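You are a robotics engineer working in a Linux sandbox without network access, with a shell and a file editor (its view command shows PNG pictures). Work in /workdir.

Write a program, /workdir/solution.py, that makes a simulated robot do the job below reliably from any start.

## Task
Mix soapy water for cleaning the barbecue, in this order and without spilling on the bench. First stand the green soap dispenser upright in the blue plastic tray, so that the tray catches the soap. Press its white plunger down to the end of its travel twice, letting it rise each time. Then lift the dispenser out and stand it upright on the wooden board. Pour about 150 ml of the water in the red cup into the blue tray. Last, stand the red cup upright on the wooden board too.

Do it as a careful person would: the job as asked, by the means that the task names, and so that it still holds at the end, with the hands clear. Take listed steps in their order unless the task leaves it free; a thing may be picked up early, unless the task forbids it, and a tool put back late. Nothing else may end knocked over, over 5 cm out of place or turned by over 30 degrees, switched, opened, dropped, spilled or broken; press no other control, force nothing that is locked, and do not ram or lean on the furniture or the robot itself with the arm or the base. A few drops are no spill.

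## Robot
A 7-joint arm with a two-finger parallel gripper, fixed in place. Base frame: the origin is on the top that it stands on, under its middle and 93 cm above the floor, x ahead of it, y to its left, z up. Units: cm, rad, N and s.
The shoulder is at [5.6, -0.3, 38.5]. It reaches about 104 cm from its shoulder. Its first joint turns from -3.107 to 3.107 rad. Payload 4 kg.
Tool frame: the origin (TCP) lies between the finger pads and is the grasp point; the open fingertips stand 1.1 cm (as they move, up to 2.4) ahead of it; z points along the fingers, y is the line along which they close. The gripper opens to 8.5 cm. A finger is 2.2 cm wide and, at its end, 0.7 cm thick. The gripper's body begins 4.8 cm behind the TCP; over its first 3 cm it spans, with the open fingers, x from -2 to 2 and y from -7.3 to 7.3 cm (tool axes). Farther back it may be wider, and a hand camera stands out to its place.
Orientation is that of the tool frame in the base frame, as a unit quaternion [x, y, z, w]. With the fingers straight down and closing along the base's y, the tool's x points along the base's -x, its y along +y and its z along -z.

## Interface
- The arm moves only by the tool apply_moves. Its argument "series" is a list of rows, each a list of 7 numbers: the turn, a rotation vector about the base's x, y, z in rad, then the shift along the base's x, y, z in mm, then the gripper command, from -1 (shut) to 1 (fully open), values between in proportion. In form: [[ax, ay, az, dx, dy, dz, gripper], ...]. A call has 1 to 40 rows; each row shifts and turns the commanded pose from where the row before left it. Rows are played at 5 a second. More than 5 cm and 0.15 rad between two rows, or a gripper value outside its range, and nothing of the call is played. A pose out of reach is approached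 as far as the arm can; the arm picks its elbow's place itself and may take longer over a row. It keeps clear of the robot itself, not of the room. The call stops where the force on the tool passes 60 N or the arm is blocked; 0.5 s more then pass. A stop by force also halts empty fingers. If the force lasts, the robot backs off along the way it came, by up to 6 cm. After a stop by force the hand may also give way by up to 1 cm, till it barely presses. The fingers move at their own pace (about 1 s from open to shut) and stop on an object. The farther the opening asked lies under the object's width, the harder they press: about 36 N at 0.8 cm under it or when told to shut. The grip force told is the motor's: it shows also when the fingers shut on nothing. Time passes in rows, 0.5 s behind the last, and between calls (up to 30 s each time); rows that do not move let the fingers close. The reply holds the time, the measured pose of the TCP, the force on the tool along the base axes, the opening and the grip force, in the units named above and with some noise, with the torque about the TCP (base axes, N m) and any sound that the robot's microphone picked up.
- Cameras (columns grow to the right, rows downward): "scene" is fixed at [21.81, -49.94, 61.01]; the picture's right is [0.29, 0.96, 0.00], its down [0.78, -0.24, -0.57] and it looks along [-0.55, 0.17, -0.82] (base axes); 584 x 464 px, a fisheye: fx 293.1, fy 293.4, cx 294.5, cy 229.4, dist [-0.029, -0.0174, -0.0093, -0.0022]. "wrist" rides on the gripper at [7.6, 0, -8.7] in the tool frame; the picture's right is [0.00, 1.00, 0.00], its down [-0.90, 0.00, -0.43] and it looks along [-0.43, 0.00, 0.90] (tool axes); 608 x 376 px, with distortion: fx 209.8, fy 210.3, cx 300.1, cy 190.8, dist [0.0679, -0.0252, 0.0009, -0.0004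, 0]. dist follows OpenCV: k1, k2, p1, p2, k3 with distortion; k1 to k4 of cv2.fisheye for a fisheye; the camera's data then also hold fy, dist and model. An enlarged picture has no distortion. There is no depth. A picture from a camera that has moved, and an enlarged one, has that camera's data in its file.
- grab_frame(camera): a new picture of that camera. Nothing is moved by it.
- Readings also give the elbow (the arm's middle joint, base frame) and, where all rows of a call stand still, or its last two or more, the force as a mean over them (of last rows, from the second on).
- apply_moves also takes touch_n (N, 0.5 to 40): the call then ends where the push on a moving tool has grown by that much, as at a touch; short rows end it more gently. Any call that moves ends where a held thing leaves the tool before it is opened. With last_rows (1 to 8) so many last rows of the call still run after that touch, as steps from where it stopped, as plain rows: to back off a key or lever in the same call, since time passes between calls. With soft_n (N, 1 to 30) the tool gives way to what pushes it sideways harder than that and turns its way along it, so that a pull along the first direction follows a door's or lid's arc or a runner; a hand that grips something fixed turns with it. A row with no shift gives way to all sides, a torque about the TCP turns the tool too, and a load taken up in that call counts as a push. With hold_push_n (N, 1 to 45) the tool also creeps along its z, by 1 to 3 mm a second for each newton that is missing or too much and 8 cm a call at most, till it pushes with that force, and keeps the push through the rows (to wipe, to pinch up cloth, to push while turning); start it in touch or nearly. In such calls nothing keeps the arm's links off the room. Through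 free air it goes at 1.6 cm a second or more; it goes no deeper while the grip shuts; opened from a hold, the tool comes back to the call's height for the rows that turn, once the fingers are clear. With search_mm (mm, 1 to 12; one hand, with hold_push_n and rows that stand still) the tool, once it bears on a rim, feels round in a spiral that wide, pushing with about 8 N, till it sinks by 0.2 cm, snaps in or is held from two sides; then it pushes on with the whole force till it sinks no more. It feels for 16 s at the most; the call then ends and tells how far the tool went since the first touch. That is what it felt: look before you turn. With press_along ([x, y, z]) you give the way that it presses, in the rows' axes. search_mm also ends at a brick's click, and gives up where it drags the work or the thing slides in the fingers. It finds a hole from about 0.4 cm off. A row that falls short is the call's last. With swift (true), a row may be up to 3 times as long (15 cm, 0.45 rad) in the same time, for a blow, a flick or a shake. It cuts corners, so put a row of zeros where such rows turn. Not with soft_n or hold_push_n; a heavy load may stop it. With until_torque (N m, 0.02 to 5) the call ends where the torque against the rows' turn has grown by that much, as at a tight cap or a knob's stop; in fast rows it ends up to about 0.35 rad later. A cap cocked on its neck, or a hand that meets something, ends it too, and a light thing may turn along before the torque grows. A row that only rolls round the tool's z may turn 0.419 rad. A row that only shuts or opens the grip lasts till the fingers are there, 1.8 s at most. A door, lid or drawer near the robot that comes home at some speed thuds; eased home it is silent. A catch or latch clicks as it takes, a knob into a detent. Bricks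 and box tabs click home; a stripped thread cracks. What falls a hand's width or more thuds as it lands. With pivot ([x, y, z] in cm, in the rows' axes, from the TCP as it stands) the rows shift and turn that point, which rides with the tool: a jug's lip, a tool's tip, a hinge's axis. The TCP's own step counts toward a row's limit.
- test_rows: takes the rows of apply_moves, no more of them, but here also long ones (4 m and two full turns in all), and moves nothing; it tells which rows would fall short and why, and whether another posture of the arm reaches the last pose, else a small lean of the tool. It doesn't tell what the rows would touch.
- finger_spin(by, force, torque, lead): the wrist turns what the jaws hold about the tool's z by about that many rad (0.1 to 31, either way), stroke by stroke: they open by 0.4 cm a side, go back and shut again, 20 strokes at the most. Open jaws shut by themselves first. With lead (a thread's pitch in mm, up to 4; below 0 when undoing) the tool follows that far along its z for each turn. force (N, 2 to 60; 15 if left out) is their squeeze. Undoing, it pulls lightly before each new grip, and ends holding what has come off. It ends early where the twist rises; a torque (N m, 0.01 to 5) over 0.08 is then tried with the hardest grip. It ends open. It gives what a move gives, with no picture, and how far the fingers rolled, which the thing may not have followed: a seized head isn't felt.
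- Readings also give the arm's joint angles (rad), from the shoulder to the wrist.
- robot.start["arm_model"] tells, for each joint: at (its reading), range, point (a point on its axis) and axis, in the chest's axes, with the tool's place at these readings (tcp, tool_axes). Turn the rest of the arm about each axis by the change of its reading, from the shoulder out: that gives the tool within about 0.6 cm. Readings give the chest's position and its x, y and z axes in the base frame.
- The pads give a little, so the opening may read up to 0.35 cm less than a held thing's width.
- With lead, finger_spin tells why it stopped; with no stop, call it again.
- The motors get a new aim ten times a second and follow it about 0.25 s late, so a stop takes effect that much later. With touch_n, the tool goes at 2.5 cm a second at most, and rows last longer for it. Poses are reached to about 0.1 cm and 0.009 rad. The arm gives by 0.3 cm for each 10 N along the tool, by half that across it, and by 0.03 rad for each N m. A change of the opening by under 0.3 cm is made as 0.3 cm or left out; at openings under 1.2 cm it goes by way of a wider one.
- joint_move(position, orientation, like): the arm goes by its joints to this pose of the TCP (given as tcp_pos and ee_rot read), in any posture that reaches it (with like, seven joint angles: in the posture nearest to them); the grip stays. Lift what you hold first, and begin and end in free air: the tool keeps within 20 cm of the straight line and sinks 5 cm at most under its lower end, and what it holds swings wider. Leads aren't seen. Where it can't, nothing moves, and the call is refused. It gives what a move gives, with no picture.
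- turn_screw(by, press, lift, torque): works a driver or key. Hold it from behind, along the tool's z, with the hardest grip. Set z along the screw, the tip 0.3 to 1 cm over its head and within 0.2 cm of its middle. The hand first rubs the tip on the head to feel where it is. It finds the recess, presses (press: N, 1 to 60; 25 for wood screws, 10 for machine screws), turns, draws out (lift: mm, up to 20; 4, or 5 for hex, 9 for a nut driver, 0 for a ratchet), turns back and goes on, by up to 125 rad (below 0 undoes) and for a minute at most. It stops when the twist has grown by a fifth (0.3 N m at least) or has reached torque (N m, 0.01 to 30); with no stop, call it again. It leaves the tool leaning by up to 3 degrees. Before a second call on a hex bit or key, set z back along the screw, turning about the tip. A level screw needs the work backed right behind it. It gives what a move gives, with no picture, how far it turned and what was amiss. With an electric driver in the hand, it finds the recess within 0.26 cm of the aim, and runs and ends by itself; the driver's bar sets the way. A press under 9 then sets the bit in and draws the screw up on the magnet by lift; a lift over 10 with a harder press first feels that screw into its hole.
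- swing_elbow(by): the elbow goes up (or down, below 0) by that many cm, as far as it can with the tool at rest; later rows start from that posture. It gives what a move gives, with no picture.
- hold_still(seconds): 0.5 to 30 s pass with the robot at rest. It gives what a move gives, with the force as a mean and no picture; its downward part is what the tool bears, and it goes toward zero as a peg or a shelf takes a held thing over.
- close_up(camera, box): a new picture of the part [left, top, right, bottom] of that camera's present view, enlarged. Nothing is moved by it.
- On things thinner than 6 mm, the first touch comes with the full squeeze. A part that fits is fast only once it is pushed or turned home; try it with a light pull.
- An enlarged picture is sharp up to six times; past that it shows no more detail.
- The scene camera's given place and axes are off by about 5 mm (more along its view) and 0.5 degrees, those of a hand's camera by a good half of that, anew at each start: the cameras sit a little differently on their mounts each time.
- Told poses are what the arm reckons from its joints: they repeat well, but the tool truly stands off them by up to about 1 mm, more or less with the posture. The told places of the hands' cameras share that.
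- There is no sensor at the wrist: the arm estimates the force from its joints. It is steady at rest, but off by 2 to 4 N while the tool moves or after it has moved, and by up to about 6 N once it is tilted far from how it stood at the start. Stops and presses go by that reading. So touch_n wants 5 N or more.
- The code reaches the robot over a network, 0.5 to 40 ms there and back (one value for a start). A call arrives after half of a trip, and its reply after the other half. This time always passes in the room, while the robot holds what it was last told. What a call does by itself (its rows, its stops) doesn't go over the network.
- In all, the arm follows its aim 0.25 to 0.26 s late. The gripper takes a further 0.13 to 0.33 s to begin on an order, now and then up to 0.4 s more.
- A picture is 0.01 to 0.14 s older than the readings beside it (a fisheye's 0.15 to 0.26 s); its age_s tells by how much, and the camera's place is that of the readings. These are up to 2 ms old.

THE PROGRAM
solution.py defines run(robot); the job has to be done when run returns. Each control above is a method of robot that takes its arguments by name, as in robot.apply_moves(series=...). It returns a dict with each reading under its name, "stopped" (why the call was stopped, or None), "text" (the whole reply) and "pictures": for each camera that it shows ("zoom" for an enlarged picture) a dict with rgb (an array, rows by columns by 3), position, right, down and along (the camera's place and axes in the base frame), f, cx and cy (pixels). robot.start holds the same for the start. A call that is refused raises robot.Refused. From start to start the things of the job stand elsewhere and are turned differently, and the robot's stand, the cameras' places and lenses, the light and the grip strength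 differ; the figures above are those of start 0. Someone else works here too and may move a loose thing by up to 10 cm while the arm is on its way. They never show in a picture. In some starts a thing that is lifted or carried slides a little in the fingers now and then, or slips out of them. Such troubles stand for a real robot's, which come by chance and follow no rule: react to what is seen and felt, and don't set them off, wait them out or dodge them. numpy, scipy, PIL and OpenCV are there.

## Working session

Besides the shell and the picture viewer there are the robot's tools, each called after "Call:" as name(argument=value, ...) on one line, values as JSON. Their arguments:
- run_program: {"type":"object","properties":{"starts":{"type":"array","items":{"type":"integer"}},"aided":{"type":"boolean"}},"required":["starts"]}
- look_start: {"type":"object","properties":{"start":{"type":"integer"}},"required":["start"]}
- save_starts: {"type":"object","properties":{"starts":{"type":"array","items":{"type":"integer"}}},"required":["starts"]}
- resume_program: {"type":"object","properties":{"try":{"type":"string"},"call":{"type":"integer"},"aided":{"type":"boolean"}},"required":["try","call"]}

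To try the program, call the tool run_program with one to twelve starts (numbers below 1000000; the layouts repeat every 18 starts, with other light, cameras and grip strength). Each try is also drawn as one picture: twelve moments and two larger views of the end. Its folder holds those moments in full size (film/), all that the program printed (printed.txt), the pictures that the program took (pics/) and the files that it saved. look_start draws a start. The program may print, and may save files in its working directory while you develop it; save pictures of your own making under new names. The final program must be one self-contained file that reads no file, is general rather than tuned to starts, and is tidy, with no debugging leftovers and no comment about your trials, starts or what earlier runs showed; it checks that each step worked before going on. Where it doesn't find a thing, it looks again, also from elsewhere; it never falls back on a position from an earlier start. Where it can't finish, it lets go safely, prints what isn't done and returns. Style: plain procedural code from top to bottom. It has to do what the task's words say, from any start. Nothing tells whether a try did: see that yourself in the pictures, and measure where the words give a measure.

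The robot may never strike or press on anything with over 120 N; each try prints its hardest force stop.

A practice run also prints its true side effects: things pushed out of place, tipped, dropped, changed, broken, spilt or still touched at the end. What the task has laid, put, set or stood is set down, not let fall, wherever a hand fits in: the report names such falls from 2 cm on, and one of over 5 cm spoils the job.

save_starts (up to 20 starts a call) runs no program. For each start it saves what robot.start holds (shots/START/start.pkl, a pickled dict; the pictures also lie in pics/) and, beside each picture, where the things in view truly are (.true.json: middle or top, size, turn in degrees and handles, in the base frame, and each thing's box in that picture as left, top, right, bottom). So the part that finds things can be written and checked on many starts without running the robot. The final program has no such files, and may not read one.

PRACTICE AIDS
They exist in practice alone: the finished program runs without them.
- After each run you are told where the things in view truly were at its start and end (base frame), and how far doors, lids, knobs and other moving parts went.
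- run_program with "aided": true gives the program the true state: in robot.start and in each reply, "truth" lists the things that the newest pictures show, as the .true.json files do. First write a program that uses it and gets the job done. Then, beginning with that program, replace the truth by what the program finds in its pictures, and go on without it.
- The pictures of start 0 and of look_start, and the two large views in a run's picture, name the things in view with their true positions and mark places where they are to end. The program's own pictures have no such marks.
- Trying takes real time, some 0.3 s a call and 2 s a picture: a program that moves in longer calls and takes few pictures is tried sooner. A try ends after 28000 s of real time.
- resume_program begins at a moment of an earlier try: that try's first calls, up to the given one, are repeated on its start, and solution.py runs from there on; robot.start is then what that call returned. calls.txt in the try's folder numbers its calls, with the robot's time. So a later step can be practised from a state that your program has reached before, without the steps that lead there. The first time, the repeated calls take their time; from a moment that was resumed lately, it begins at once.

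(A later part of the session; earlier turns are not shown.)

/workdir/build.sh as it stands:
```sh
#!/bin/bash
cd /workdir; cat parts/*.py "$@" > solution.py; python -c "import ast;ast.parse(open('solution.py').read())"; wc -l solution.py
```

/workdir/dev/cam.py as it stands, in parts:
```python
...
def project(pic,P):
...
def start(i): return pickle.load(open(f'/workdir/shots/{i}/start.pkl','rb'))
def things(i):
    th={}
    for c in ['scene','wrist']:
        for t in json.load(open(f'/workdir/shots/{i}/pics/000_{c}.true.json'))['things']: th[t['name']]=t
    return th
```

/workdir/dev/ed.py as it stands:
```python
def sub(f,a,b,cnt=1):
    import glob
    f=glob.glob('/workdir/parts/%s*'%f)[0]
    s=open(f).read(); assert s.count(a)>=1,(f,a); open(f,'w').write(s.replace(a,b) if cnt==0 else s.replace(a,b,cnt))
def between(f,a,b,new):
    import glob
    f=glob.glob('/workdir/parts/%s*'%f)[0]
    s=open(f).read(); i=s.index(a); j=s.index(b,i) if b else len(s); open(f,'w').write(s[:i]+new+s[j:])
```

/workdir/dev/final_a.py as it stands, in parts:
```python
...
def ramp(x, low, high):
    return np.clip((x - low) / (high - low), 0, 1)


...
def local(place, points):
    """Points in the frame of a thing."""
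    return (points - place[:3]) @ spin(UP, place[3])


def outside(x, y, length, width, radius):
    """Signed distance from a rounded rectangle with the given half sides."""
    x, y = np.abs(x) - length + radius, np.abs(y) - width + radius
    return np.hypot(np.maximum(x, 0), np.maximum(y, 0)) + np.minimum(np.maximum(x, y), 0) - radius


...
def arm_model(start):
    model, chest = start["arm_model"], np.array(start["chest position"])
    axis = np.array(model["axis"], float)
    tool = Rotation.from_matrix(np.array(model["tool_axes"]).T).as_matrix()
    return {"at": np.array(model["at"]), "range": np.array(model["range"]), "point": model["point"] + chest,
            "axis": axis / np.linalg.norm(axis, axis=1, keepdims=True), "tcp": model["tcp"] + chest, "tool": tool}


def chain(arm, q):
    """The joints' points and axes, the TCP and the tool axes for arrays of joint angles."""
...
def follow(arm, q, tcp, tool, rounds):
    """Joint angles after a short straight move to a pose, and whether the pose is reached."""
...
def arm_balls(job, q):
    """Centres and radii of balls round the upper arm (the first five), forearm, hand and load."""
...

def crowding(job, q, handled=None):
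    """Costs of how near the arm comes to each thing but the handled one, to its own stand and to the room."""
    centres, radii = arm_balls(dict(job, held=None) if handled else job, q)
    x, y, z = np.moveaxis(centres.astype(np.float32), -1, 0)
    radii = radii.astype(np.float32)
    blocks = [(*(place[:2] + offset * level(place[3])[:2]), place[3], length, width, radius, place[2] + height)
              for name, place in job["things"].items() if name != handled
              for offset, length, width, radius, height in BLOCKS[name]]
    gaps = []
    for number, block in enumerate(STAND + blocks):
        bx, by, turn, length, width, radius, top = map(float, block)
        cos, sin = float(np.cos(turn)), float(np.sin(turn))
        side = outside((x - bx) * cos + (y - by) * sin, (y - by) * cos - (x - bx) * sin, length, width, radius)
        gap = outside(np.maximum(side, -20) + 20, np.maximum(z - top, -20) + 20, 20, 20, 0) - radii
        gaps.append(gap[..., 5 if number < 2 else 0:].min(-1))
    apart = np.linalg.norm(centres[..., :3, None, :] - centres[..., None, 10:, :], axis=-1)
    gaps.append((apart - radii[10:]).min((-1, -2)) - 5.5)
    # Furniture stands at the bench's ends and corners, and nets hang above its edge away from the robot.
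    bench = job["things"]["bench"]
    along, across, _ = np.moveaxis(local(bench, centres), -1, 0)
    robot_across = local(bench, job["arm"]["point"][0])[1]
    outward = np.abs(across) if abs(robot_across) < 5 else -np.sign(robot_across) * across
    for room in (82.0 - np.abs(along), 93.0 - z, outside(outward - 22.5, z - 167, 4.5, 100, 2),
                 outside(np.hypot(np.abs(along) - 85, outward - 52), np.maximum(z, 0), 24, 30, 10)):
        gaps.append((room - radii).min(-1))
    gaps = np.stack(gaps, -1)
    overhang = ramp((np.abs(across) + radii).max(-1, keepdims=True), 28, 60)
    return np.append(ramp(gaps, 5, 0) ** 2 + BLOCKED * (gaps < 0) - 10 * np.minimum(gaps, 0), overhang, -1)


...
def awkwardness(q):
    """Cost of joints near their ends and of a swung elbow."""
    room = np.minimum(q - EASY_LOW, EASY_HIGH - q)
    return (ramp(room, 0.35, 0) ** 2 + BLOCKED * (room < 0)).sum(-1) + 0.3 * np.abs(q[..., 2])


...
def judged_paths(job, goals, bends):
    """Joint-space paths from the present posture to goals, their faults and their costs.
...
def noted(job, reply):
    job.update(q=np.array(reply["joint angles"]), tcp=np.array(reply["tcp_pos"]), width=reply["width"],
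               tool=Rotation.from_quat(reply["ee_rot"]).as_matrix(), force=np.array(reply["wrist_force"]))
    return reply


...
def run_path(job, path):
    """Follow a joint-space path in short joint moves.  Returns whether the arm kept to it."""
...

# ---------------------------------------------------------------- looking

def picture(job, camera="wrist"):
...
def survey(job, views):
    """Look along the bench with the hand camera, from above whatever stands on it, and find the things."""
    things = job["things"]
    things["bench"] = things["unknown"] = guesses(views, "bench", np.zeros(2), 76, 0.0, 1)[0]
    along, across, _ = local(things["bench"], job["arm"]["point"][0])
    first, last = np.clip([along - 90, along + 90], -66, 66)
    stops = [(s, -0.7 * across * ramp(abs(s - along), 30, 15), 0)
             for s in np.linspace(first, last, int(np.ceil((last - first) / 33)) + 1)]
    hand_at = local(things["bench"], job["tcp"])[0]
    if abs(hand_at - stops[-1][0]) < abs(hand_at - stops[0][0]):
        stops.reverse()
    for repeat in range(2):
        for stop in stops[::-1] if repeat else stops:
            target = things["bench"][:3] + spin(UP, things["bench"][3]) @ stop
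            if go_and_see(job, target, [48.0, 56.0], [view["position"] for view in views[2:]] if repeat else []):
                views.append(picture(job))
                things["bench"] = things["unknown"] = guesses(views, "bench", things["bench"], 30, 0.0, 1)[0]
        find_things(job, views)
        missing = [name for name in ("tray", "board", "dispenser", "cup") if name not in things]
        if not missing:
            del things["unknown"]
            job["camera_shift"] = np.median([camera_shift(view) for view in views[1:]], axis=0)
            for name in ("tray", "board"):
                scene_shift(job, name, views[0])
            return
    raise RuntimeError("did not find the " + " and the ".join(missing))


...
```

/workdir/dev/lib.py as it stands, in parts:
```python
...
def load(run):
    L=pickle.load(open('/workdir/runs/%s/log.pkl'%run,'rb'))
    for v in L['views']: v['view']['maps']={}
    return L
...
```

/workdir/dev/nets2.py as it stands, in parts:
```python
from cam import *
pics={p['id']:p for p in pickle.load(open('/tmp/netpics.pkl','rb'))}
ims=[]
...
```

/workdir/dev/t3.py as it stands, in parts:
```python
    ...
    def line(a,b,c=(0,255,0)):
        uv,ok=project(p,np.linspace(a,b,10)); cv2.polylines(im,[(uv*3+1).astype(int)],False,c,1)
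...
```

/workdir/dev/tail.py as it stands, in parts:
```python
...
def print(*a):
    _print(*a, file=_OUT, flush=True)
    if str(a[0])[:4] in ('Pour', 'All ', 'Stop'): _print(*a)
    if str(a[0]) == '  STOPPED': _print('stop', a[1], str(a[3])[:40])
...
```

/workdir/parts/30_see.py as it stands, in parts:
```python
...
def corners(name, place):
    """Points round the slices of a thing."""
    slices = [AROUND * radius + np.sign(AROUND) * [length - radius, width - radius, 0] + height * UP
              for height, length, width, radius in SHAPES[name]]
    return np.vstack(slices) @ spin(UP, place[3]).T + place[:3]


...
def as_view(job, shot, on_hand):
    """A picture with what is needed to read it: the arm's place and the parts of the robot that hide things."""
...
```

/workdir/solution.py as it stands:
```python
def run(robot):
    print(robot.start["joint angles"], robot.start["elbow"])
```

View /tmp/m.png

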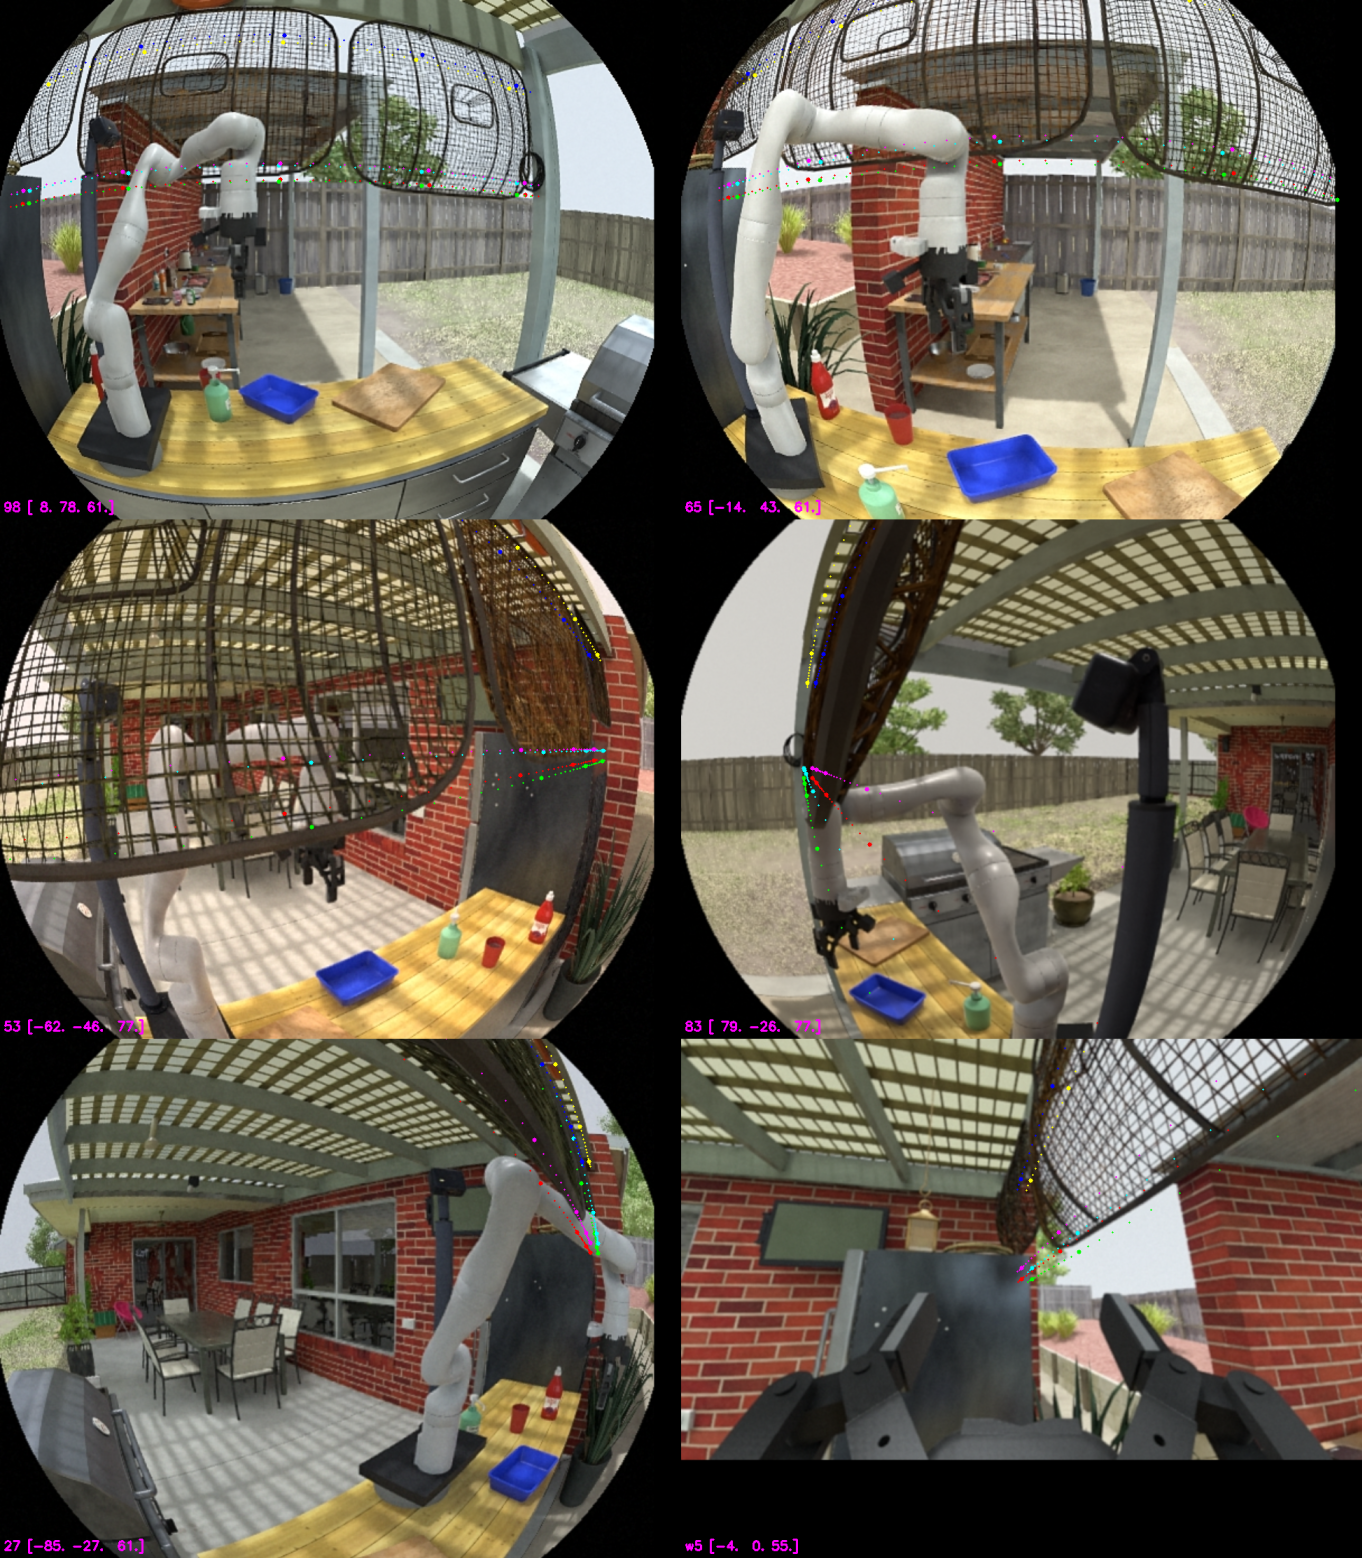

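Call:
resume_program(try="034_start1017", call=6)

```text
start 1017: the program ran to its end; ended at 11 s after 0 calls; force stops 0; side effects: net was pushed out of place; picture: runs/035_start1017/film.png
truly, at the start (base frame, cm): dish soap dispenser middle [0.6, 33.3, 6.6], turned 52.0 degrees; blue plastic tray middle [28.0, 19.1, 2.8], turned -100.0 degrees; dish soap pump middle [1.6, 32.5, 16.5], slid to -0.0 (shut 0.0, open 1.3); wooden board middle [21.2, -37.8, 1.1], turned 70.0 degrees; plastic cup middle [14.9, 49.5, 5.0], turned 111.0 degrees
truly, at the end (base frame, cm): dish soap dispenser middle [0.6, 33.3, 6.6], turned 52.0 degrees; blue plastic tray middle [28.0, 19.1, 2.8], turned -100.0 degrees; dish soap pump middle [1.6, 32.5, 16.5], slid to -0.0 (shut 0.0, open 1.3); wooden board middle [21.2, -37.8, 1.1], turned 70.0 degrees; plastic cup middle [14.9, 49.5, 5.0], turned 111.0 degrees
truly, parts that move: dish soap pump slides from 0 (shut) to 13 (open) mm: -0 at the start, -0 to -0 on the way, -0 at the end
[-1.042, -0.113, 0.045, 2.194, 0.394, 0.749, -0.906] [3.09, 3.8, 80.29]
```

```bash
cd /workdir && ./build.sh dev/tail.py; cd dev && cat > netstart.py <<'E'
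from lib import *
import os
seen={}
def gapf(job,bench,Q):
    ra=local(bench,job['arm']['point'][0])
    c,rad=arm_balls(job,Q); al,ac,z=np.moveaxis(local(bench,c),-1,0)
    o=np.abs(ac) if abs(ra[1])<5 else -np.sign(ra[1])*ac
    g=outside(o-22.5,z-167,4.5,100,2)-rad; i=g.argmin()
    return g[i],i,al[i]*np.sign(ra[1]),o[i],z[i]
for run in sorted(os.listdir('../runs')):
    if run<'026' or not os.path.exists('../runs/%s/log.pkl'%run): continue
    st=int(run.split('start')[1]); L=load(run)
    job={'arm':arm_model({'arm_model':L['arm_model'],'chest position':L['chest position']}),'held':None}
    b=[v for v in L['views'] if 'tray' in v['things']]
    if not b: continue
    bench=b[0]['things']['bench']; q=job['arm']['at']; ra=local(bench,job['arm']['point'][0])
    _,_,tcp,tool=chain(job['arm'],q)
    s='L%2d %s rob %s tcp %s: '%(st%18,run[-4:],(ra[:2]*np.sign(ra[1])).round(),(local(bench,tcp)*[np.sign(ra[1]),-np.sign(ra[1]),1]).round())
    s+='gap %.1f b%d al %.0f o %.0f z %.0f |'%gapf(job,bench,q)
    for d in (5,10):
        q2,_=follow(job['arm'],q,tcp-d*UP,tool,8); s+=' %.1f'%gapf(job,bench,q2)[0]
    qs=[np.array(r['joint angles']) for n,nm,k,r in L['log'] if nm=='joint_move'][:2]
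    s+=' | then '+' '.join('%.1f@%.0f'%(lambda g:(g[0],g[2]))(gapf(job,bench,x)) for x in [(q+qs[0])/2]+qs)
    seen.setdefault(st%18,[]).append(s)
for k in sorted(seen):
    for s in (seen[k] if float(seen[k][0].split('gap ')[1].split()[0])<1 else seen[k][:1]): print(s)
E
OMP_NUM_THREADS=1 python netstart.py
```

```text
1510 solution.py
L 0 t306 rob [-14.   6.] tcp [-46.  36.  38.]: gap -8.3 b3 al -17 o 21 z 70 | -7.2 -5.6 | then -8.0@-28 -5.9@-23 1.3@-25
L 0 art0 rob [-12.   6.] tcp [-48.  18.  36.]: gap -4.5 b9 al -47 o 20 z 67 | 0.0 2.4 | then -3.9@-47 -2.1@-46 1.9@-44
L 0 rt18 rob [-10.   8.] tcp [-19.  31.  39.]: gap -7.3 b7 al -17 o 24 z 72 | -5.7 -5.9 | then -5.6@-22 -0.7@-32 9.5@-30
L 0 t324 rob [-12.   8.] tcp [-38.  14.  36.]: gap -1.7 b9 al -36 o 16 z 67 | 1.6 5.3 | then -0.3@-37 1.1@-37 4.1@-37
L 0 t342 rob [-10.   8.] tcp [-0. 30. 38.]: gap -6.9 b6 al -14 o 22 z 69 | -4.4 -3.1 | then -5.0@-15 -2.4@-10 2.4@-2
L 0 t360 rob [-12.   8.] tcp [-50.   8.  41.]: gap 2.9 b9 al -49 o 11 z 72 | 3.2 5.4 | then 3.7@-46 4.5@-43 5.8@-39
L 0 t378 rob [-12.   6.] tcp [-48.  17.  36.]: gap -4.2 b9 al -46 o 19 z 67 | 0.6 2.8 | then -3.4@-46 -1.8@-45 1.6@-43
L 0 t432 rob [-12.   8.] tcp [-49.   8.  42.]: gap 3.0 b9 al -48 o 11 z 73 | 3.1 4.7 | then 3.5@-50 4.1@-52 5.6@-55
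L 1 t307 rob [46. 20.] tcp [ 5. -7. 39.]: gap 18.3 b9 al 6 o -5 z 70 | 18.7 20.0 | then 20.4@3 22.6@1 25.7@-7
L 2 t308 rob [54.  8.] tcp [ 19. -37.  37.]: gap 28.0 b1 al 47 o -14 z 60 | 28.7 29.6 | then 25.7@38 22.6@37 10.7@9
L 3 t309 rob [54. 12.] tcp [15. -4. 43.]: gap 15.7 b9 al 16 o -2 z 74 | 15.8 16.4 | then 17.7@13 19.4@12 22.2@2
L 4 t310 rob [49. 13.] tcp [ 10. -13.  36.]: gap 24.3 b4 al 39 o -11 z 79 | 24.6 24.8 | then 24.5@37 24.7@35 25.4@31
L 5 t311 rob [61. 13.] tcp [ 16. -28.  38.]: gap 34.8 b0 al 56 o -18 z 52 | 35.2 35.7 | then 34.2@53 33.4@52 30.3@43
L 6 t312 rob [18.  8.] tcp [-20.  11.  37.]: gap 0.1 b9 al -19 o 14 z 68 | 2.6 6.6 | then 1.4@-20 2.8@-21 5.3@-22
L 6 t402 rob [18.  6.] tcp [-7. 16. 41.]: gap -4.2 b9 al -6 o 18 z 72 | -3.6 0.7 | then -3.5@-8 -2.7@-10 -0.2@-14
L 6 t438 rob [20.  6.] tcp [-3. 18. 44.]: gap -6.2 b9 al -1 o 20 z 75 | -6.2 -1.9 | then -5.2@-5 -3.5@-9 2.2@-17
L 6 t456 rob [20.  6.] tcp [-17. -20.  42.]: gap 19.1 b4 al 11 o -6 z 80 | 19.5 20.2 | then 18.8@5 16.8@-1 7.1@-40
L 7 art7 rob [-12.   6.] tcp [21.  6. 47.]: gap 5.3 b8 al 20 o 8 z 77 | 5.3 5.4 | then 5.2@22 5.3@24 5.7@27
L 8 art8 rob [46. 12.] tcp [ 3. -9. 38.]: gap 21.1 b9 al 5 o -7 z 69 | 21.6 23.0 | then 19.6@3 19.0@2 19.9@-1
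L 9 art9 rob [-22.   8.] tcp [-12.  31.  34.]: gap -6.8 b6 al -22 o 20 z 70 | -4.4 -5.0 | then -6.2@-23 -5.4@-25 -3.7@-28
L 9 t315 rob [-22.   8.] tcp [16. 11. 44.]: gap -0.2 b8 al 15 o 14 z 75 | -0.2 0.8 | then 1.1@16 2.4@17 4.7@19
L 9 t369 rob [-22.   6.] tcp [ 0. 28. 34.]: gap -5.6 b7 al -5 o 23 z 68 | -5.7 -3.6 | then -4.7@-2 -2.3@1 3.2@-15
L 9 t441 rob [-22.   6.] tcp [23. -2. 42.]: gap 12.9 b8 al 23 o 1 z 73 | 12.8 12.6 | then 11.6@26 10.5@29 8.3@35
L 9 1017 rob [-22.   6.] tcp [-29.  36.  34.]: gap -8.1 b6 al -22 o 23 z 70 | -5.3 -6.3 | then -6.9@-35 -0.9@-45 10.6@-47
L10 rt10 rob [42. 12.] tcp [ 4. 19. 37.]: gap -5.0 b9 al 5 o 21 z 68 | 0.0 2.5 | then -2.1@0 3.8@-4 18.5@-10
L10 t316 rob [42. 14.] tcp [ 5.  6. 43.]: gap 5.5 b9 al 7 o 8 z 74 | 5.5 6.5 | then 9.3@2 13.7@-2 22.7@-8
L10 t406 rob [42. 12.] tcp [ -1. -36.  36.]: gap 26.9 b4 al 21 o -14 z 75 | 27.3 27.9 | then 25.0@21 23.1@21 19.2@22
L11 t317 rob [45.  8.] tcp [21. 12. 45.]: gap -1.9 b4 al 53 o 15 z 73 | -3.2 -4.7 | then -0.5@22 0.1@22 0.9@22
L11 t407 rob [40.  8.] tcp [20. 16. 37.]: gap -5.0 b4 al 51 o 20 z 67 | -4.5 -6.2 | then -1.9@19 2.6@18 5.2@21
L12 rt12 rob [-58.   4.] tcp [-17. -27.  36.]: gap -6.5 b7 al -22 o 22 z 69 | -3.1 -1.6 | then -2.5@-21 0.6@-15 9.1@-44
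L12 t318 rob [-60.   2.] tcp [-20.  -8.  43.]: gap 2.9 b3 al -46 o 10 z 76 | 2.3 1.7 | then 3.5@-46 4.0@-46 4.9@-45
L12 t408 rob [-56.   2.] tcp [-19.  21.  34.]: gap -3.0 b7 al -25 o 17 z 68 | -0.5 1.5 | then -0.2@-19 4.5@-17 6.3@-43
L12 t426 rob [-60.   2.] tcp [-22.  30.  34.]: gap -4.4 b7 al -26 o 23 z 67 | -2.3 0.4 | then -3.1@-24 0.6@-24 6.6@-41
L12 t444 rob [-62.   2.] tcp [-23. -10.  39.]: gap 1.7 b9 al -24 o 12 z 70 | 1.7 1.4 | then 4.2@-50 6.4@-54 4.2@-25
L12 t462 rob [-60.   2.] tcp [-31. -34.  40.]: gap -8.3 b6 al -40 o 22 z 75 | -8.8 -6.8 | then -8.3@-31 -6.6@-21 5.8@-8
L13 t319 rob [62.  2.] tcp [ 28. -20.  34.]: gap -2.2 b7 al 33 o 16 z 68 | -0.2 2.2 | then 1.1@31 5.4@30 3.5@15
L13 t409 rob [72.  2.] tcp [32. -4. 39.]: gap -6.9 b3 al 53 o 20 z 69 | -5.5 -3.7 | then -6.5@52 -4.3@55 1.5@47
L13 t427 rob [72.  2.] tcp [ 29. -20.  37.]: gap -5.7 b8 al 31 o 22 z 68 | -1.1 1.7 | then -4.6@29 -1.5@27 5.4@26
L13 t445 rob [62.  2.] tcp [ 18. -23.  41.]: gap -7.0 b9 al 16 o 21 z 72 | -4.2 -1.7 | then 1.3@20 7.8@29 6.0@28
L14 rt14 rob [-22.   6.] tcp [18. 11. 36.]: gap 0.6 b8 al 17 o 13 z 67 | 3.4 6.7 | then 1.5@18 2.5@18 4.6@20
L14 t320 rob [-22.   6.] tcp [-19.  36.  34.]: gap -2.6 b5 al -2 o 20 z 65 | -0.7 -0.4 | then -0.2@0 2.4@-3 3.1@-12
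L14 t374 rob [-22.   8.] tcp [-26.  42.  34.]: gap -5.6 b5 al -12 o 23 z 68 | -4.3 -5.6 | then -5.4@-9 -4.9@-12 -4.5@-24
L14 t446 rob [-22.   6.] tcp [10. 16. 38.]: gap -4.7 b8 al 9 o 18 z 69 | -1.5 2.1 | then -3.8@7 -2.1@5 0.8@2
L15 t303 rob [-41.   4.] tcp [-18.  17.  41.]: gap -4.0 b8 al -21 o 18 z 72 | -2.8 0.3 | then -2.2@-21 -2.9@-24 0.4@-35
L15 t321 rob [-44.   4.] tcp [ 4.  8. 40.]: gap 3.0 b8 al 3 o 11 z 71 | 3.5 2.8 | then 3.4@3 3.7@3 4.3@2
L15 t375 rob [-44.   4.] tcp [-2. -8. 40.]: gap 2.7 b9 al -2 o 11 z 71 | 3.3 5.2 | then 4.7@-2 6.7@-31 7.7@-29
L16 t304 rob [44.  9.] tcp [  3. -34.  38.]: gap 25.7 b4 al 25 o -13 z 76 | 26.2 26.9 | then 22.6@25 19.7@25 7.1@-1
L17 t305 rob [-62.   4.] tcp [-24. -33.  40.]: gap -9.0 b6 al -35 o 23 z 74 | -8.7 -6.0 | then -7.9@-22 -3.5@-26 6.4@-63
L17 rt17 rob [-60.   2.] tcp [-25.  34.  34.]: gap -1.9 b7 al -26 o 26 z 64 | 1.9 5.5 | then -0.5@-16 0.2@-5 3.2@-8
L17 t413 rob [-62.   4.] tcp [-17. -19.  45.]: gap -7.8 b9 al -18 o 21 z 75 | -7.7 -2.9 | then -5.1@-15 -2.3@-12 3.2@-7
L17 t449 rob [-60.   4.] tcp [-18. -30.  36.]: gap -6.9 b7 al -24 o 25 z 69 | -6.1 -2.9 | then -4.4@-19 0.6@-8 7.3@-32
```

```bash
cd /workdir/dev && cat > nets3.py <<'E'
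from cam import *
pics=pickle.load(open('/tmp/netpics.pkl','rb'))
pics=[p for p in pics if isinstance(p['id'],int) and p['position'][1]>25]
S,Z=np.meshgrid(np.arange(110,-110,-.2),np.arange(100,55,-.2))
def orth(p,t):
    uv,ok=project(p,np.stack([S,S*0+t,Z],-1)); ok&=(uv[...,0]>0)&(uv[...,0]<583)&(uv[...,1]>0)&(uv[...,1]<463); uv[~ok]=-10
    return cv2.remap(p['rgb'][...,::-1].copy(),uv[...,0].astype('f4'),uv[...,1].astype('f4'),cv2.INTER_LINEAR),ok.mean()
pics.sort(key=lambda p:-orth(p,-22)[1]); ims=[]
for p in pics[:6]:
    im=orth(p,-22)[0]
    for z in (65,70,75,80): cv2.line(im,(0,int((100-z)*5)),(1100,int((100-z)*5)),(0,255,255) if z==70 else (0,160,0),1)
    for s in range(-100,101,10):
        cv2.line(im,(int((110-s)*5),195),(int((110-s)*5),225),(0,0,255),1); cv2.putText(im,str(s),(int((110-s)*5)+1,220),0,.4,(0,0,255),1)
    cv2.putText(im,'%s %s'%(p['id'],p['position'].round()),(5,15),0,.5,(255,0,255),2); ims.append(im)
cv2.imwrite('/tmp/m.png',np.vstack(ims))
E
python nets3.py
```

```text
(no output)
```

View /tmp/m.png

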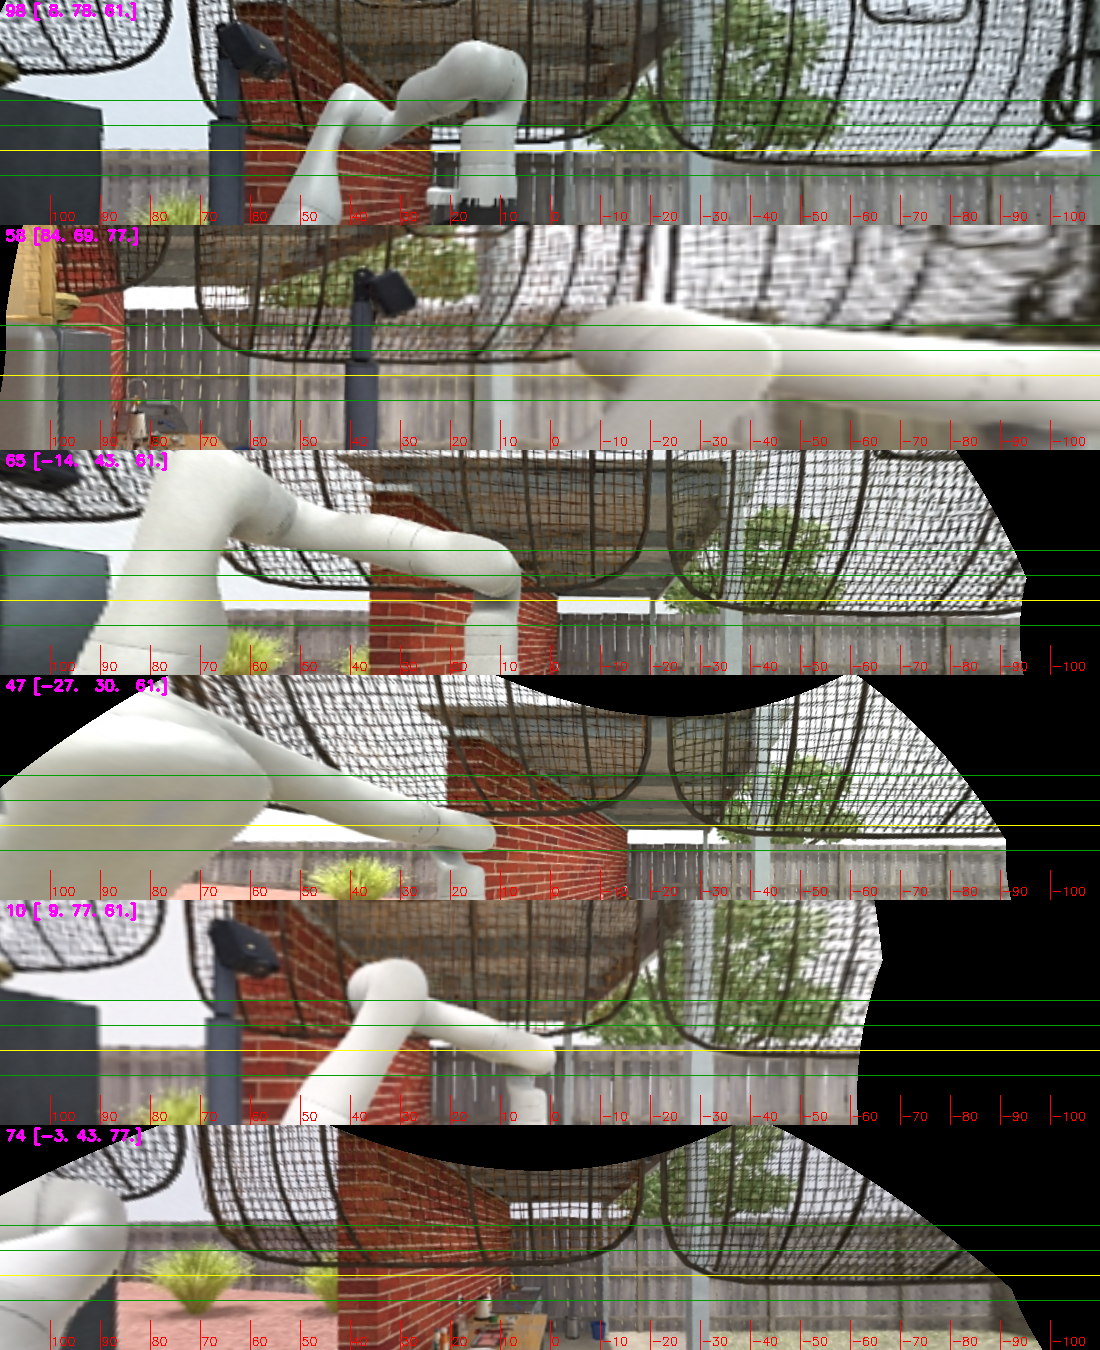

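```bash
cd /workdir/dev && python - <<'E'
from ed import *
sub('20','''def crowding(job, q, handled=None):''','''def bench_axes(job, points):
    """How far points lie along the bench and outward from its middle line, away from the robot, and from the nets.

    The nets hang above the bench's outer edge; with the robot on the middle line, either edge may be that one.
    """
    along, across, z = np.moveaxis(local(job["things"]["bench"], points), -1, 0)
    robot_across = local(job["things"]["bench"], job["arm"]["point"][0])[1]
    outward = np.abs(across) if abs(robot_across) < 5 else -np.sign(robot_across) * across
    return along, outward, outside(outward - 22.5, z - 167, 4.5, 100, 2)


def crowding(job, q, handled=None):''')
between('20','''    # Furniture stands at the bench's ends''','''        gaps.append((room - radii)''','''    # Furniture stands at the bench's ends and corners.
    along, outward, from_nets = bench_axes(job, centres)
    for room in (82.0 - np.abs(along), 93.0 - z, from_nets,
                 outside(np.hypot(np.abs(along) - 85, outward - 52), np.maximum(z, 0), 24, 30, 10)):
''')
sub('20','(np.abs(across) + radii)','(np.abs(outward) + radii)')
sub('40','''# ---------------------------------------------------------------- looking
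''','''def duck(job):
    """If the arm stands close to the nets, take it clear of them with no rise and no swing along them."""
    centres, radii = arm_balls(job, job["q"])
    if (bench_axes(job, centres)[2] > radii).all():
        return
    mean, spread = job["q"], np.full(7, 0.3)
    for _ in range(6):
        goals = job["dice"].normal(mean, spread, (200, 7))
        paths, _, cost = judged_paths(job, goals, np.zeros((3, 8)))
        centres, _ = arm_balls(job, paths)
        along, _, from_nets = bench_axes(job, centres)
        motion = np.abs(np.diff(along, axis=1)) + 3 * np.maximum(np.diff(centres[..., 2], axis=1), 0)
        cost += (motion * ramp(from_nets[:, 1:] - radii, 1, -4)).max(-1).sum(-1)
        order = np.argsort(cost + crowding(job, goals).sum(-1) + awkwardness(goals))
        mean, spread = goals[order[:15]].mean(0), 0.5 * spread + 0.6 * goals[order[:15]].std(0)
    run_path(job, paths[order[0]])


# ---------------------------------------------------------------- looking
''')
sub('40','''    along, across, _ = local(things["bench"], job["arm"]["point"][0])
    first''','''    duck(job)
    along, across, _ = local(things["bench"], job["arm"]["point"][0])
    first''')
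E
cat > ducktest.py <<'E'
from lib import *
import os, multiprocessing as mp
B=pickle.load(open('BENCH.pkl','rb'))
class Done(Exception): pass
def truegap(job,Q,b):
    P,A,tcp,tool=chain(job['arm'],Q); sh,el,wr=P[...,1,:],P[...,3,:],P[...,5,:]
    c=np.concatenate([sh[:,None]+np.linspace(.3,1,8)[:,None]*(el-sh)[:,None],el[:,None]+np.linspace(0,1,12)[:,None]*(wr-el)[:,None],wr[:,None]+np.linspace(0,1,8)[:,None]*(tcp-wr)[:,None]],1)
    s,t,z=np.moveaxis(local(np.array([b[0],b[1],0,b[2]]),c),-1,0)
    d=np.minimum(outside(s-26,z-122,44.5,50,14),outside(s+62.5,z-117.5,39.5,50,14))
    return (np.hypot(np.maximum(d,0),np.maximum(np.abs(t+23.5)-.5,0))-3.5).min(1)
def one(a):
    i,use=a
    S=pickle.load(open('/workdir/shots/%d/start.pkl'%i,'rb'))
    job={'arm':arm_model(S),'things':{},'scene':{},'held':None,'grip':OPEN,'camera_shift':np.zeros(3),'dice':np.random.default_rng(0)}
    Q=[np.array(S['joint angles'])]
    class R:
        Refused=KeyboardInterrupt
        def joint_move(s,position,orientation,like):
            Q.append(np.array(like)); return {'joint angles':like,'tcp_pos':position,'ee_rot':orientation,'width':8.5,'wrist_force':[0,0,0],'stopped':None}
        def grab_frame(s,camera): raise Done
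    job['robot']=R(); noted(job,S)
    g=globals(); keep=g['duck']; n=[0]
    def d(job):
        t=time.process_time()
        if use: keep(job)
        n[0]=len(Q)-1; n.append(time.process_time()-t)
    g['duck']=d
    try: survey(job,[as_view(job,S['pictures']['scene'],False),as_view(job,S['pictures']['wrist'],True)])
    except Done: pass
    g['duck']=keep
    P=np.vstack([a+np.linspace(0,1,12)[:,None]*(b-a) for a,b in zip(Q,Q[1:])])
    G=truegap(job,P,B[i%18]); return i,G[0],G.min(),n[0],n[1],chain(job['arm'],P)[2][:,2].min(),np.abs(Q[n[0]]-Q[0]).max()
if __name__=='__main__':
    ids=sorted(int(x) for x in os.listdir('/workdir/shots') if x.isdigit())
    with mp.Pool(2) as p:
        for use in eval(sys.argv[1]):
            R=np.array(p.map(one,[(i,use) for i in ids]))
            print('duck',use,len(R),'start gap min',R[:,1].min(),'ducked',(R[:,3]>0).sum(),'hops',R[:,3].max(),'t',R[:,4].max(),'low',R[:,5].min(),'dq',R[:,6].max())
            print(R[(R[:,2]<2.5)&(R[:,2]<R[:,1]-.2)][:,:4])
E
echo
```

```text
(no output)
```

Call:
save_starts(starts=[1017,306,369,374,402,438,462,305,409,445,413,449,407,342,324,378,426,427,446,303])

```text
shots/1017: start.pkl, pics/000_scene.true.json, pics/000_wrist.true.json
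shots/306: start.pkl, pics/000_scene.true.json, pics/000_wrist.true.json
shots/369: start.pkl, pics/000_scene.true.json, pics/000_wrist.true.json
shots/374: start.pkl, pics/000_scene.true.json, pics/000_wrist.true.json
shots/402: start.pkl, pics/000_scene.true.json, pics/000_wrist.true.json
shots/438: start.pkl, pics/000_scene.true.json, pics/000_wrist.true.json
shots/462: start.pkl, pics/000_scene.true.json, pics/000_wrist.true.json
shots/305: start.pkl, pics/000_scene.true.json, pics/000_wrist.true.json
shots/409: start.pkl, pics/000_scene.true.json, pics/000_wrist.true.json
shots/445: start.pkl, pics/000_scene.true.json, pics/000_wrist.true.json
shots/413: start.pkl, pics/000_scene.true.json, pics/000_wrist.true.json
shots/449: start.pkl, pics/000_scene.true.json, pics/000_wrist.true.json
shots/407: start.pkl, pics/000_scene.true.json, pics/000_wrist.true.json
shots/342: start.pkl, pics/000_scene.true.json, pics/000_wrist.true.json
shots/324: start.pkl, pics/000_scene.true.json, pics/000_wrist.true.json
shots/378: start.pkl, pics/000_scene.true.json, pics/000_wrist.true.json
shots/426: start.pkl, pics/000_scene.true.json, pics/000_wrist.true.json
shots/427: start.pkl, pics/000_scene.true.json, pics/000_wrist.true.json
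shots/446: start.pkl, pics/000_scene.true.json, pics/000_wrist.true.json
shots/303: start.pkl, pics/000_scene.true.json, pics/000_wrist.true.json
```

```bash
cd /workdir/dev && time OMP_NUM_THREADS=1 python ducktest.py "(0,1)"
```

```text
multiprocessing.pool.RemoteTraceback: 
"""
Traceback (most recent call last):
  File "/workdir/dev/ducktest.py", line 32, in one
    G=truegap(job,P,B[i%18]); return i,G[0],G.min(),n[0],n[1],chain(job['arm'],P)[2][:,2].min(),np.abs(Q[n[0]]-Q[0]).max()
                                                         ~^^^
IndexError: list index out of range
"""

The above exception was the direct cause of the following exception:

Traceback (most recent call last):
  File "/workdir/dev/ducktest.py", line 37, in <module>
    R=np.array(p.map(one,[(i,use) for i in ids]))
               ~~~~~^^^^^^^^^^^^^^^^^^^^^^^^^^^^
IndexError: list index out of range

real	0m7.890s
user	0m12.080s
sys	0m0.542s
```

```bash
cd /workdir/dev && sed -i "s/g=globals(); keep/g=survey.__globals__; keep/" ducktest.py && time OMP_NUM_THREADS=1 python ducktest.py "(0,1)"
```

```text
multiprocessing.pool.RemoteTraceback: 
"""
Traceback (most recent call last):
  File "/workdir/dev/ducktest.py", line 31, in one
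    P=np.vstack([a+np.linspace(0,1,12)[:,None]*(b-a) for a,b in zip(Q,Q[1:])])
ValueError: need at least one array to concatenate
"""

The above exception was the direct cause of the following exception:

Traceback (most recent call last):
  File "/workdir/dev/ducktest.py", line 37, in <module>
    R=np.array(p.map(one,[(i,use) for i in ids]))
               ~~~~~^^^^^^^^^^^^^^^^^^^^^^^^^^^^
ValueError: need at least one array to concatenate

real	2m9.054s
user	2m55.384s
sys	0m3.083s
```

```bash
cd /workdir/dev && python - <<'E'
s=open('ducktest.py').read()
s=s.replace("    except Done: pass\n","    except Done: pass\n    except RuntimeError as e: print(i,e)\n    if len(Q)==1: print('no move',i,use,job['things']['bench'],B[i%18],flush=True); Q.append(Q[0])\n")
open('ducktest.py','w').write(s)
E
time OMP_NUM_THREADS=1 python ducktest.py "(0,1)"
```

```text
no move 125 0 [66. -2.  0.  0.] [67.5  -3.25  0.  ]
duck 0 138 start gap min 0.12362477557320517 ducked 0 hops 0.0 t 3.6149999999679494e-05 low 25.28940456489977 dq 0.0
[[   9.      2.12   -2.82    0.  ]
 [  27.      2.45   -2.58    0.  ]
 [  50.      1.07    0.6     0.  ]
 [  54.      0.38   -3.03    0.  ]
 [  68.      1.23   -0.4     0.  ]
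 [  79.      2.98   -0.4     0.  ]
 [  86.      0.81   -3.5     0.  ]
 [  90.      0.53   -3.5     0.  ]
 [ 104.      1.77   -2.86    0.  ]
 [ 306.      1.32   -3.5     0.  ]
 [1017.      2.42   -3.28    0.  ]]
duck 1 138 start gap min 0.12362477557320517 ducked 82 hops 7.0 t 1.1338296100000207 low -1.070915291096962 dq 2.46374871470719
[[  18.      0.16   -1.23    4.  ]
 [  54.      0.38   -3.4     4.  ]
 [  63.      2.02    1.42    3.  ]
 [  90.      0.53   -0.44    3.  ]
 [  99.      2.23    1.18    3.  ]
 [1017.      2.42   -3.5     4.  ]]
real	4m5.149s
user	6m22.535s
sys	0m5.462s
```

```bash
cd /workdir/dev && python - <<'E'
from ed import *
between('40','def duck(job):','# ---------------------------------------------------------------- looking','''def duck(job):
    """While the arm stands close to the nets, take it down and away from them in steps, with no swing along them."""
    for _ in range(8):
        goals = job["q"] + np.vstack([np.zeros(7), job["dice"].uniform(-0.14, 0.14, (3000, 7))])
        centres, radii = arm_balls(job, goals)
        along, _, from_nets = bench_axes(job, centres)
        if (from_nets[0] > radii).all():
            return
        near, close = crowding(job, goals), ramp(from_nets[0] - radii, 2, -4)
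        cost = (np.abs(along - along[0]) + centres[..., 2] - from_nets) @ close / close.sum() + awkwardness(goals)
        cost += 10 * np.maximum(near - np.maximum(near[0], 0.3), 0).sum(-1)
        run_path(job, goals[[0, cost.argmin()]])


''')
E
time OMP_NUM_THREADS=1 python ducktest.py "(1,)"
```

```text
duck 1 138 start gap min 0.12362477557320517 ducked 82 hops 6.0 t 0.37327537000000177 low -3.6348000848332074 dq 0.7005606322197107
[[   0.      2.7     2.39    1.  ]
 [   9.      2.12   -1.58    5.  ]
 [  27.      2.45   -1.58    5.  ]
 [  63.      2.02    1.13    6.  ]
 [ 104.      1.77   -2.09    6.  ]
 [ 438.      2.28    0.47    4.  ]
 [1017.      2.42    1.43    5.  ]]
real	2m40.836s
user	4m44.210s
sys	0m3.363s
```

```bash
cd /workdir/dev && python - <<'E'
s=open('ducktest.py').read()
s=s.replace("    G=truegap(job,P,B[i%18]);","""    if V:
        b=B[i%18]; bb=np.array([b[0],b[1],0,b[2]]); print(i,'bench',job['things']['bench'],b,'duck hops',n[0])
        for k,q in enumerate(Q[:n[0]+3]):
            Pt,A,tcp,tool=chain(job['arm'],q); print('  ',k,'gap %.1f'%truegap(job,q[None],b)[0],'elbow',local(bb,Pt[3]).round(),'wrist',local(bb,Pt[5]).round(),'tcp',local(bb,tcp).round(),'model %.1f'%(bench_axes(job,arm_balls(job,q)[0])[2]-arm_balls(job,q)[1]).min())
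    G=truegap(job,P,B[i%18]);""")
s=s.replace("if __name__=='__main__':\n","V=len(sys.argv)>2\nif V:\n    for i in sys.argv[2:]: one((int(i),int(sys.argv[1])))\nelif __name__=='__main__':\n")
s=s.replace("            print(R[(R[:,2]<2.5)","            print('low',R[R[:,5]<24][:,[0,5]].tolist())\n            print(R[(R[:,2]<2.5)")
open('ducktest.py','w').write(s)
E
OMP_NUM_THREADS=1 python ducktest.py 1 9 104 438 125; OMP_NUM_THREADS=1 python ducktest.py 0 125
```

```text
9 bench [14.   20.    0.    1.57] [13.   20.25  1.57] duck hops 5
   0 gap 2.1 elbow [-31. -10.  75.] wrist [-10. -32.  65.] tcp [-10. -32.  34.] model -6.8
   1 gap 1.1 elbow [-31. -15.  72.] wrist [-10. -33.  57.] tcp [ -9. -30.  26.] model -5.3
   2 gap -0.9 elbow [-32. -20.  69.] wrist [-10. -35.  52.] tcp [ -9. -32.  21.] model -4.8
   3 gap 0.1 elbow [-32. -24.  65.] wrist [ -9. -38.  48.] tcp [ -7. -35.  18.] model -4.7
   4 gap 5.4 elbow [-32. -27.  60.] wrist [-10. -41.  43.] tcp [-11. -37.  12.] model -0.0
   5 gap 11.3 elbow [-32. -30.  55.] wrist [-12. -45.  35.] tcp [-15. -38.   5.] model 5.9
   6 gap 16.4 elbow [-40. -29.  48.] wrist [-14. -44.  37.] tcp [  6. -38.  14.] model 11.1
   7 gap 20.4 elbow [-50. -22.  43.] wrist [-25. -41.  44.] tcp [  5. -40.  37.] model 15.3
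104 bench [12.   20.    0.    1.57] [13.   22.5   1.57] duck hops 6
   0 gap 1.8 elbow [-31.  -9.  76.] wrist [-12. -32.  65.] tcp [-12. -32.  34.] model -8.1
   1 gap 1.2 elbow [-31. -14.  74.] wrist [-12. -32.  57.] tcp [-11. -27.  27.] model -6.2
   2 gap -0.2 elbow [-33. -17.  72.] wrist [-14. -34.  53.] tcp [-11. -30.  23.] model -6.0
   3 gap -1.0 elbow [-33. -19.  70.] wrist [-11. -34.  54.] tcp [ -2. -30.  24.] model -5.9
   4 gap -1.3 elbow [-34. -23.  66.] wrist [-10. -35.  49.] tcp [ -2. -30.  19.] model -5.7
   5 gap 4.1 elbow [-33. -27.  61.] wrist [ -6. -35.  47.] tcp [  7. -31.  19.] model -1.1
   6 gap 10.0 elbow [-32. -30.  56.] wrist [ -6. -40.  41.] tcp [  6. -36.  13.] model 4.8
   7 gap 17.8 elbow [-21. -33.  52.] wrist [ 10. -36.  48.] tcp [ 32. -37.  26.] model 9.2
   8 gap 15.7 elbow [ -5. -30.  49.] wrist [ 25. -22.  53.] tcp [ 54. -14.  45.] model 9.7
438 bench [ 12.   -20.     0.     1.57] [ 12.75 -18.5    1.57] duck hops 4
   0 gap 2.3 elbow [17.  5. 81.] wrist [ -4. -17.  75.] tcp [ -4. -17.  44.] model -6.2
   1 gap 2.6 elbow [13.  1. 80.] wrist [ -4. -21.  66.] tcp [ -1. -14.  36.] model -3.5
   2 gap 6.4 elbow [10. -3. 79.] wrist [ -3. -23.  58.] tcp [ 5. -8. 32.] model -0.4
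   3 gap 7.1 elbow [ 9. -8. 77.] wrist [ -1. -23.  51.] tcp [11. -4. 29.] model -0.1
   4 gap 7.3 elbow [ 7. -9. 76.] wrist [  0. -23.  48.] tcp [18. -3. 31.] model 0.1
   5 gap 14.1 elbow [15.  3. 80.] wrist [  1. -12.  57.] tcp [ 21. -13.  33.] model 6.2
   6 gap 13.7 elbow [19. 11. 80.] wrist [ 13. -12.  59.] tcp [ 29. -18.  34.] model 4.0
125 bench [66. -2.  0.  0.] [67.5  -3.25  0.  ] duck hops 1
   0 gap 2.5 elbow [-64. -33.  60.] wrist [-36. -30.  73.] tcp [-36. -30.  42.] model -2.8
   1 gap 10.0 elbow [-65. -35.  55.] wrist [-36. -37.  65.] tcp [-34. -32.  34.] model 5.2
   2 gap 12.8 elbow [-65. -38.  47.] wrist [-36. -37.  58.] tcp [-22. -36.  30.] model 9.0
   3 gap 13.8 elbow [-62. -39.  40.] wrist [-34. -34.  54.] tcp [-11. -33.  33.] model 11.1
no move 125 0 [66. -2.  0.  0.] [67.5  -3.25  0.  ]
125 bench [66. -2.  0.  0.] [67.5  -3.25  0.  ] duck hops 0
   0 gap 2.5 elbow [-64. -33.  60.] wrist [-36. -30.  73.] tcp [-36. -30.  42.] model -2.8
   1 gap 2.5 elbow [-64. -33.  60.] wrist [-36. -30.  73.] tcp [-36. -30.  42.] model -2.8
```

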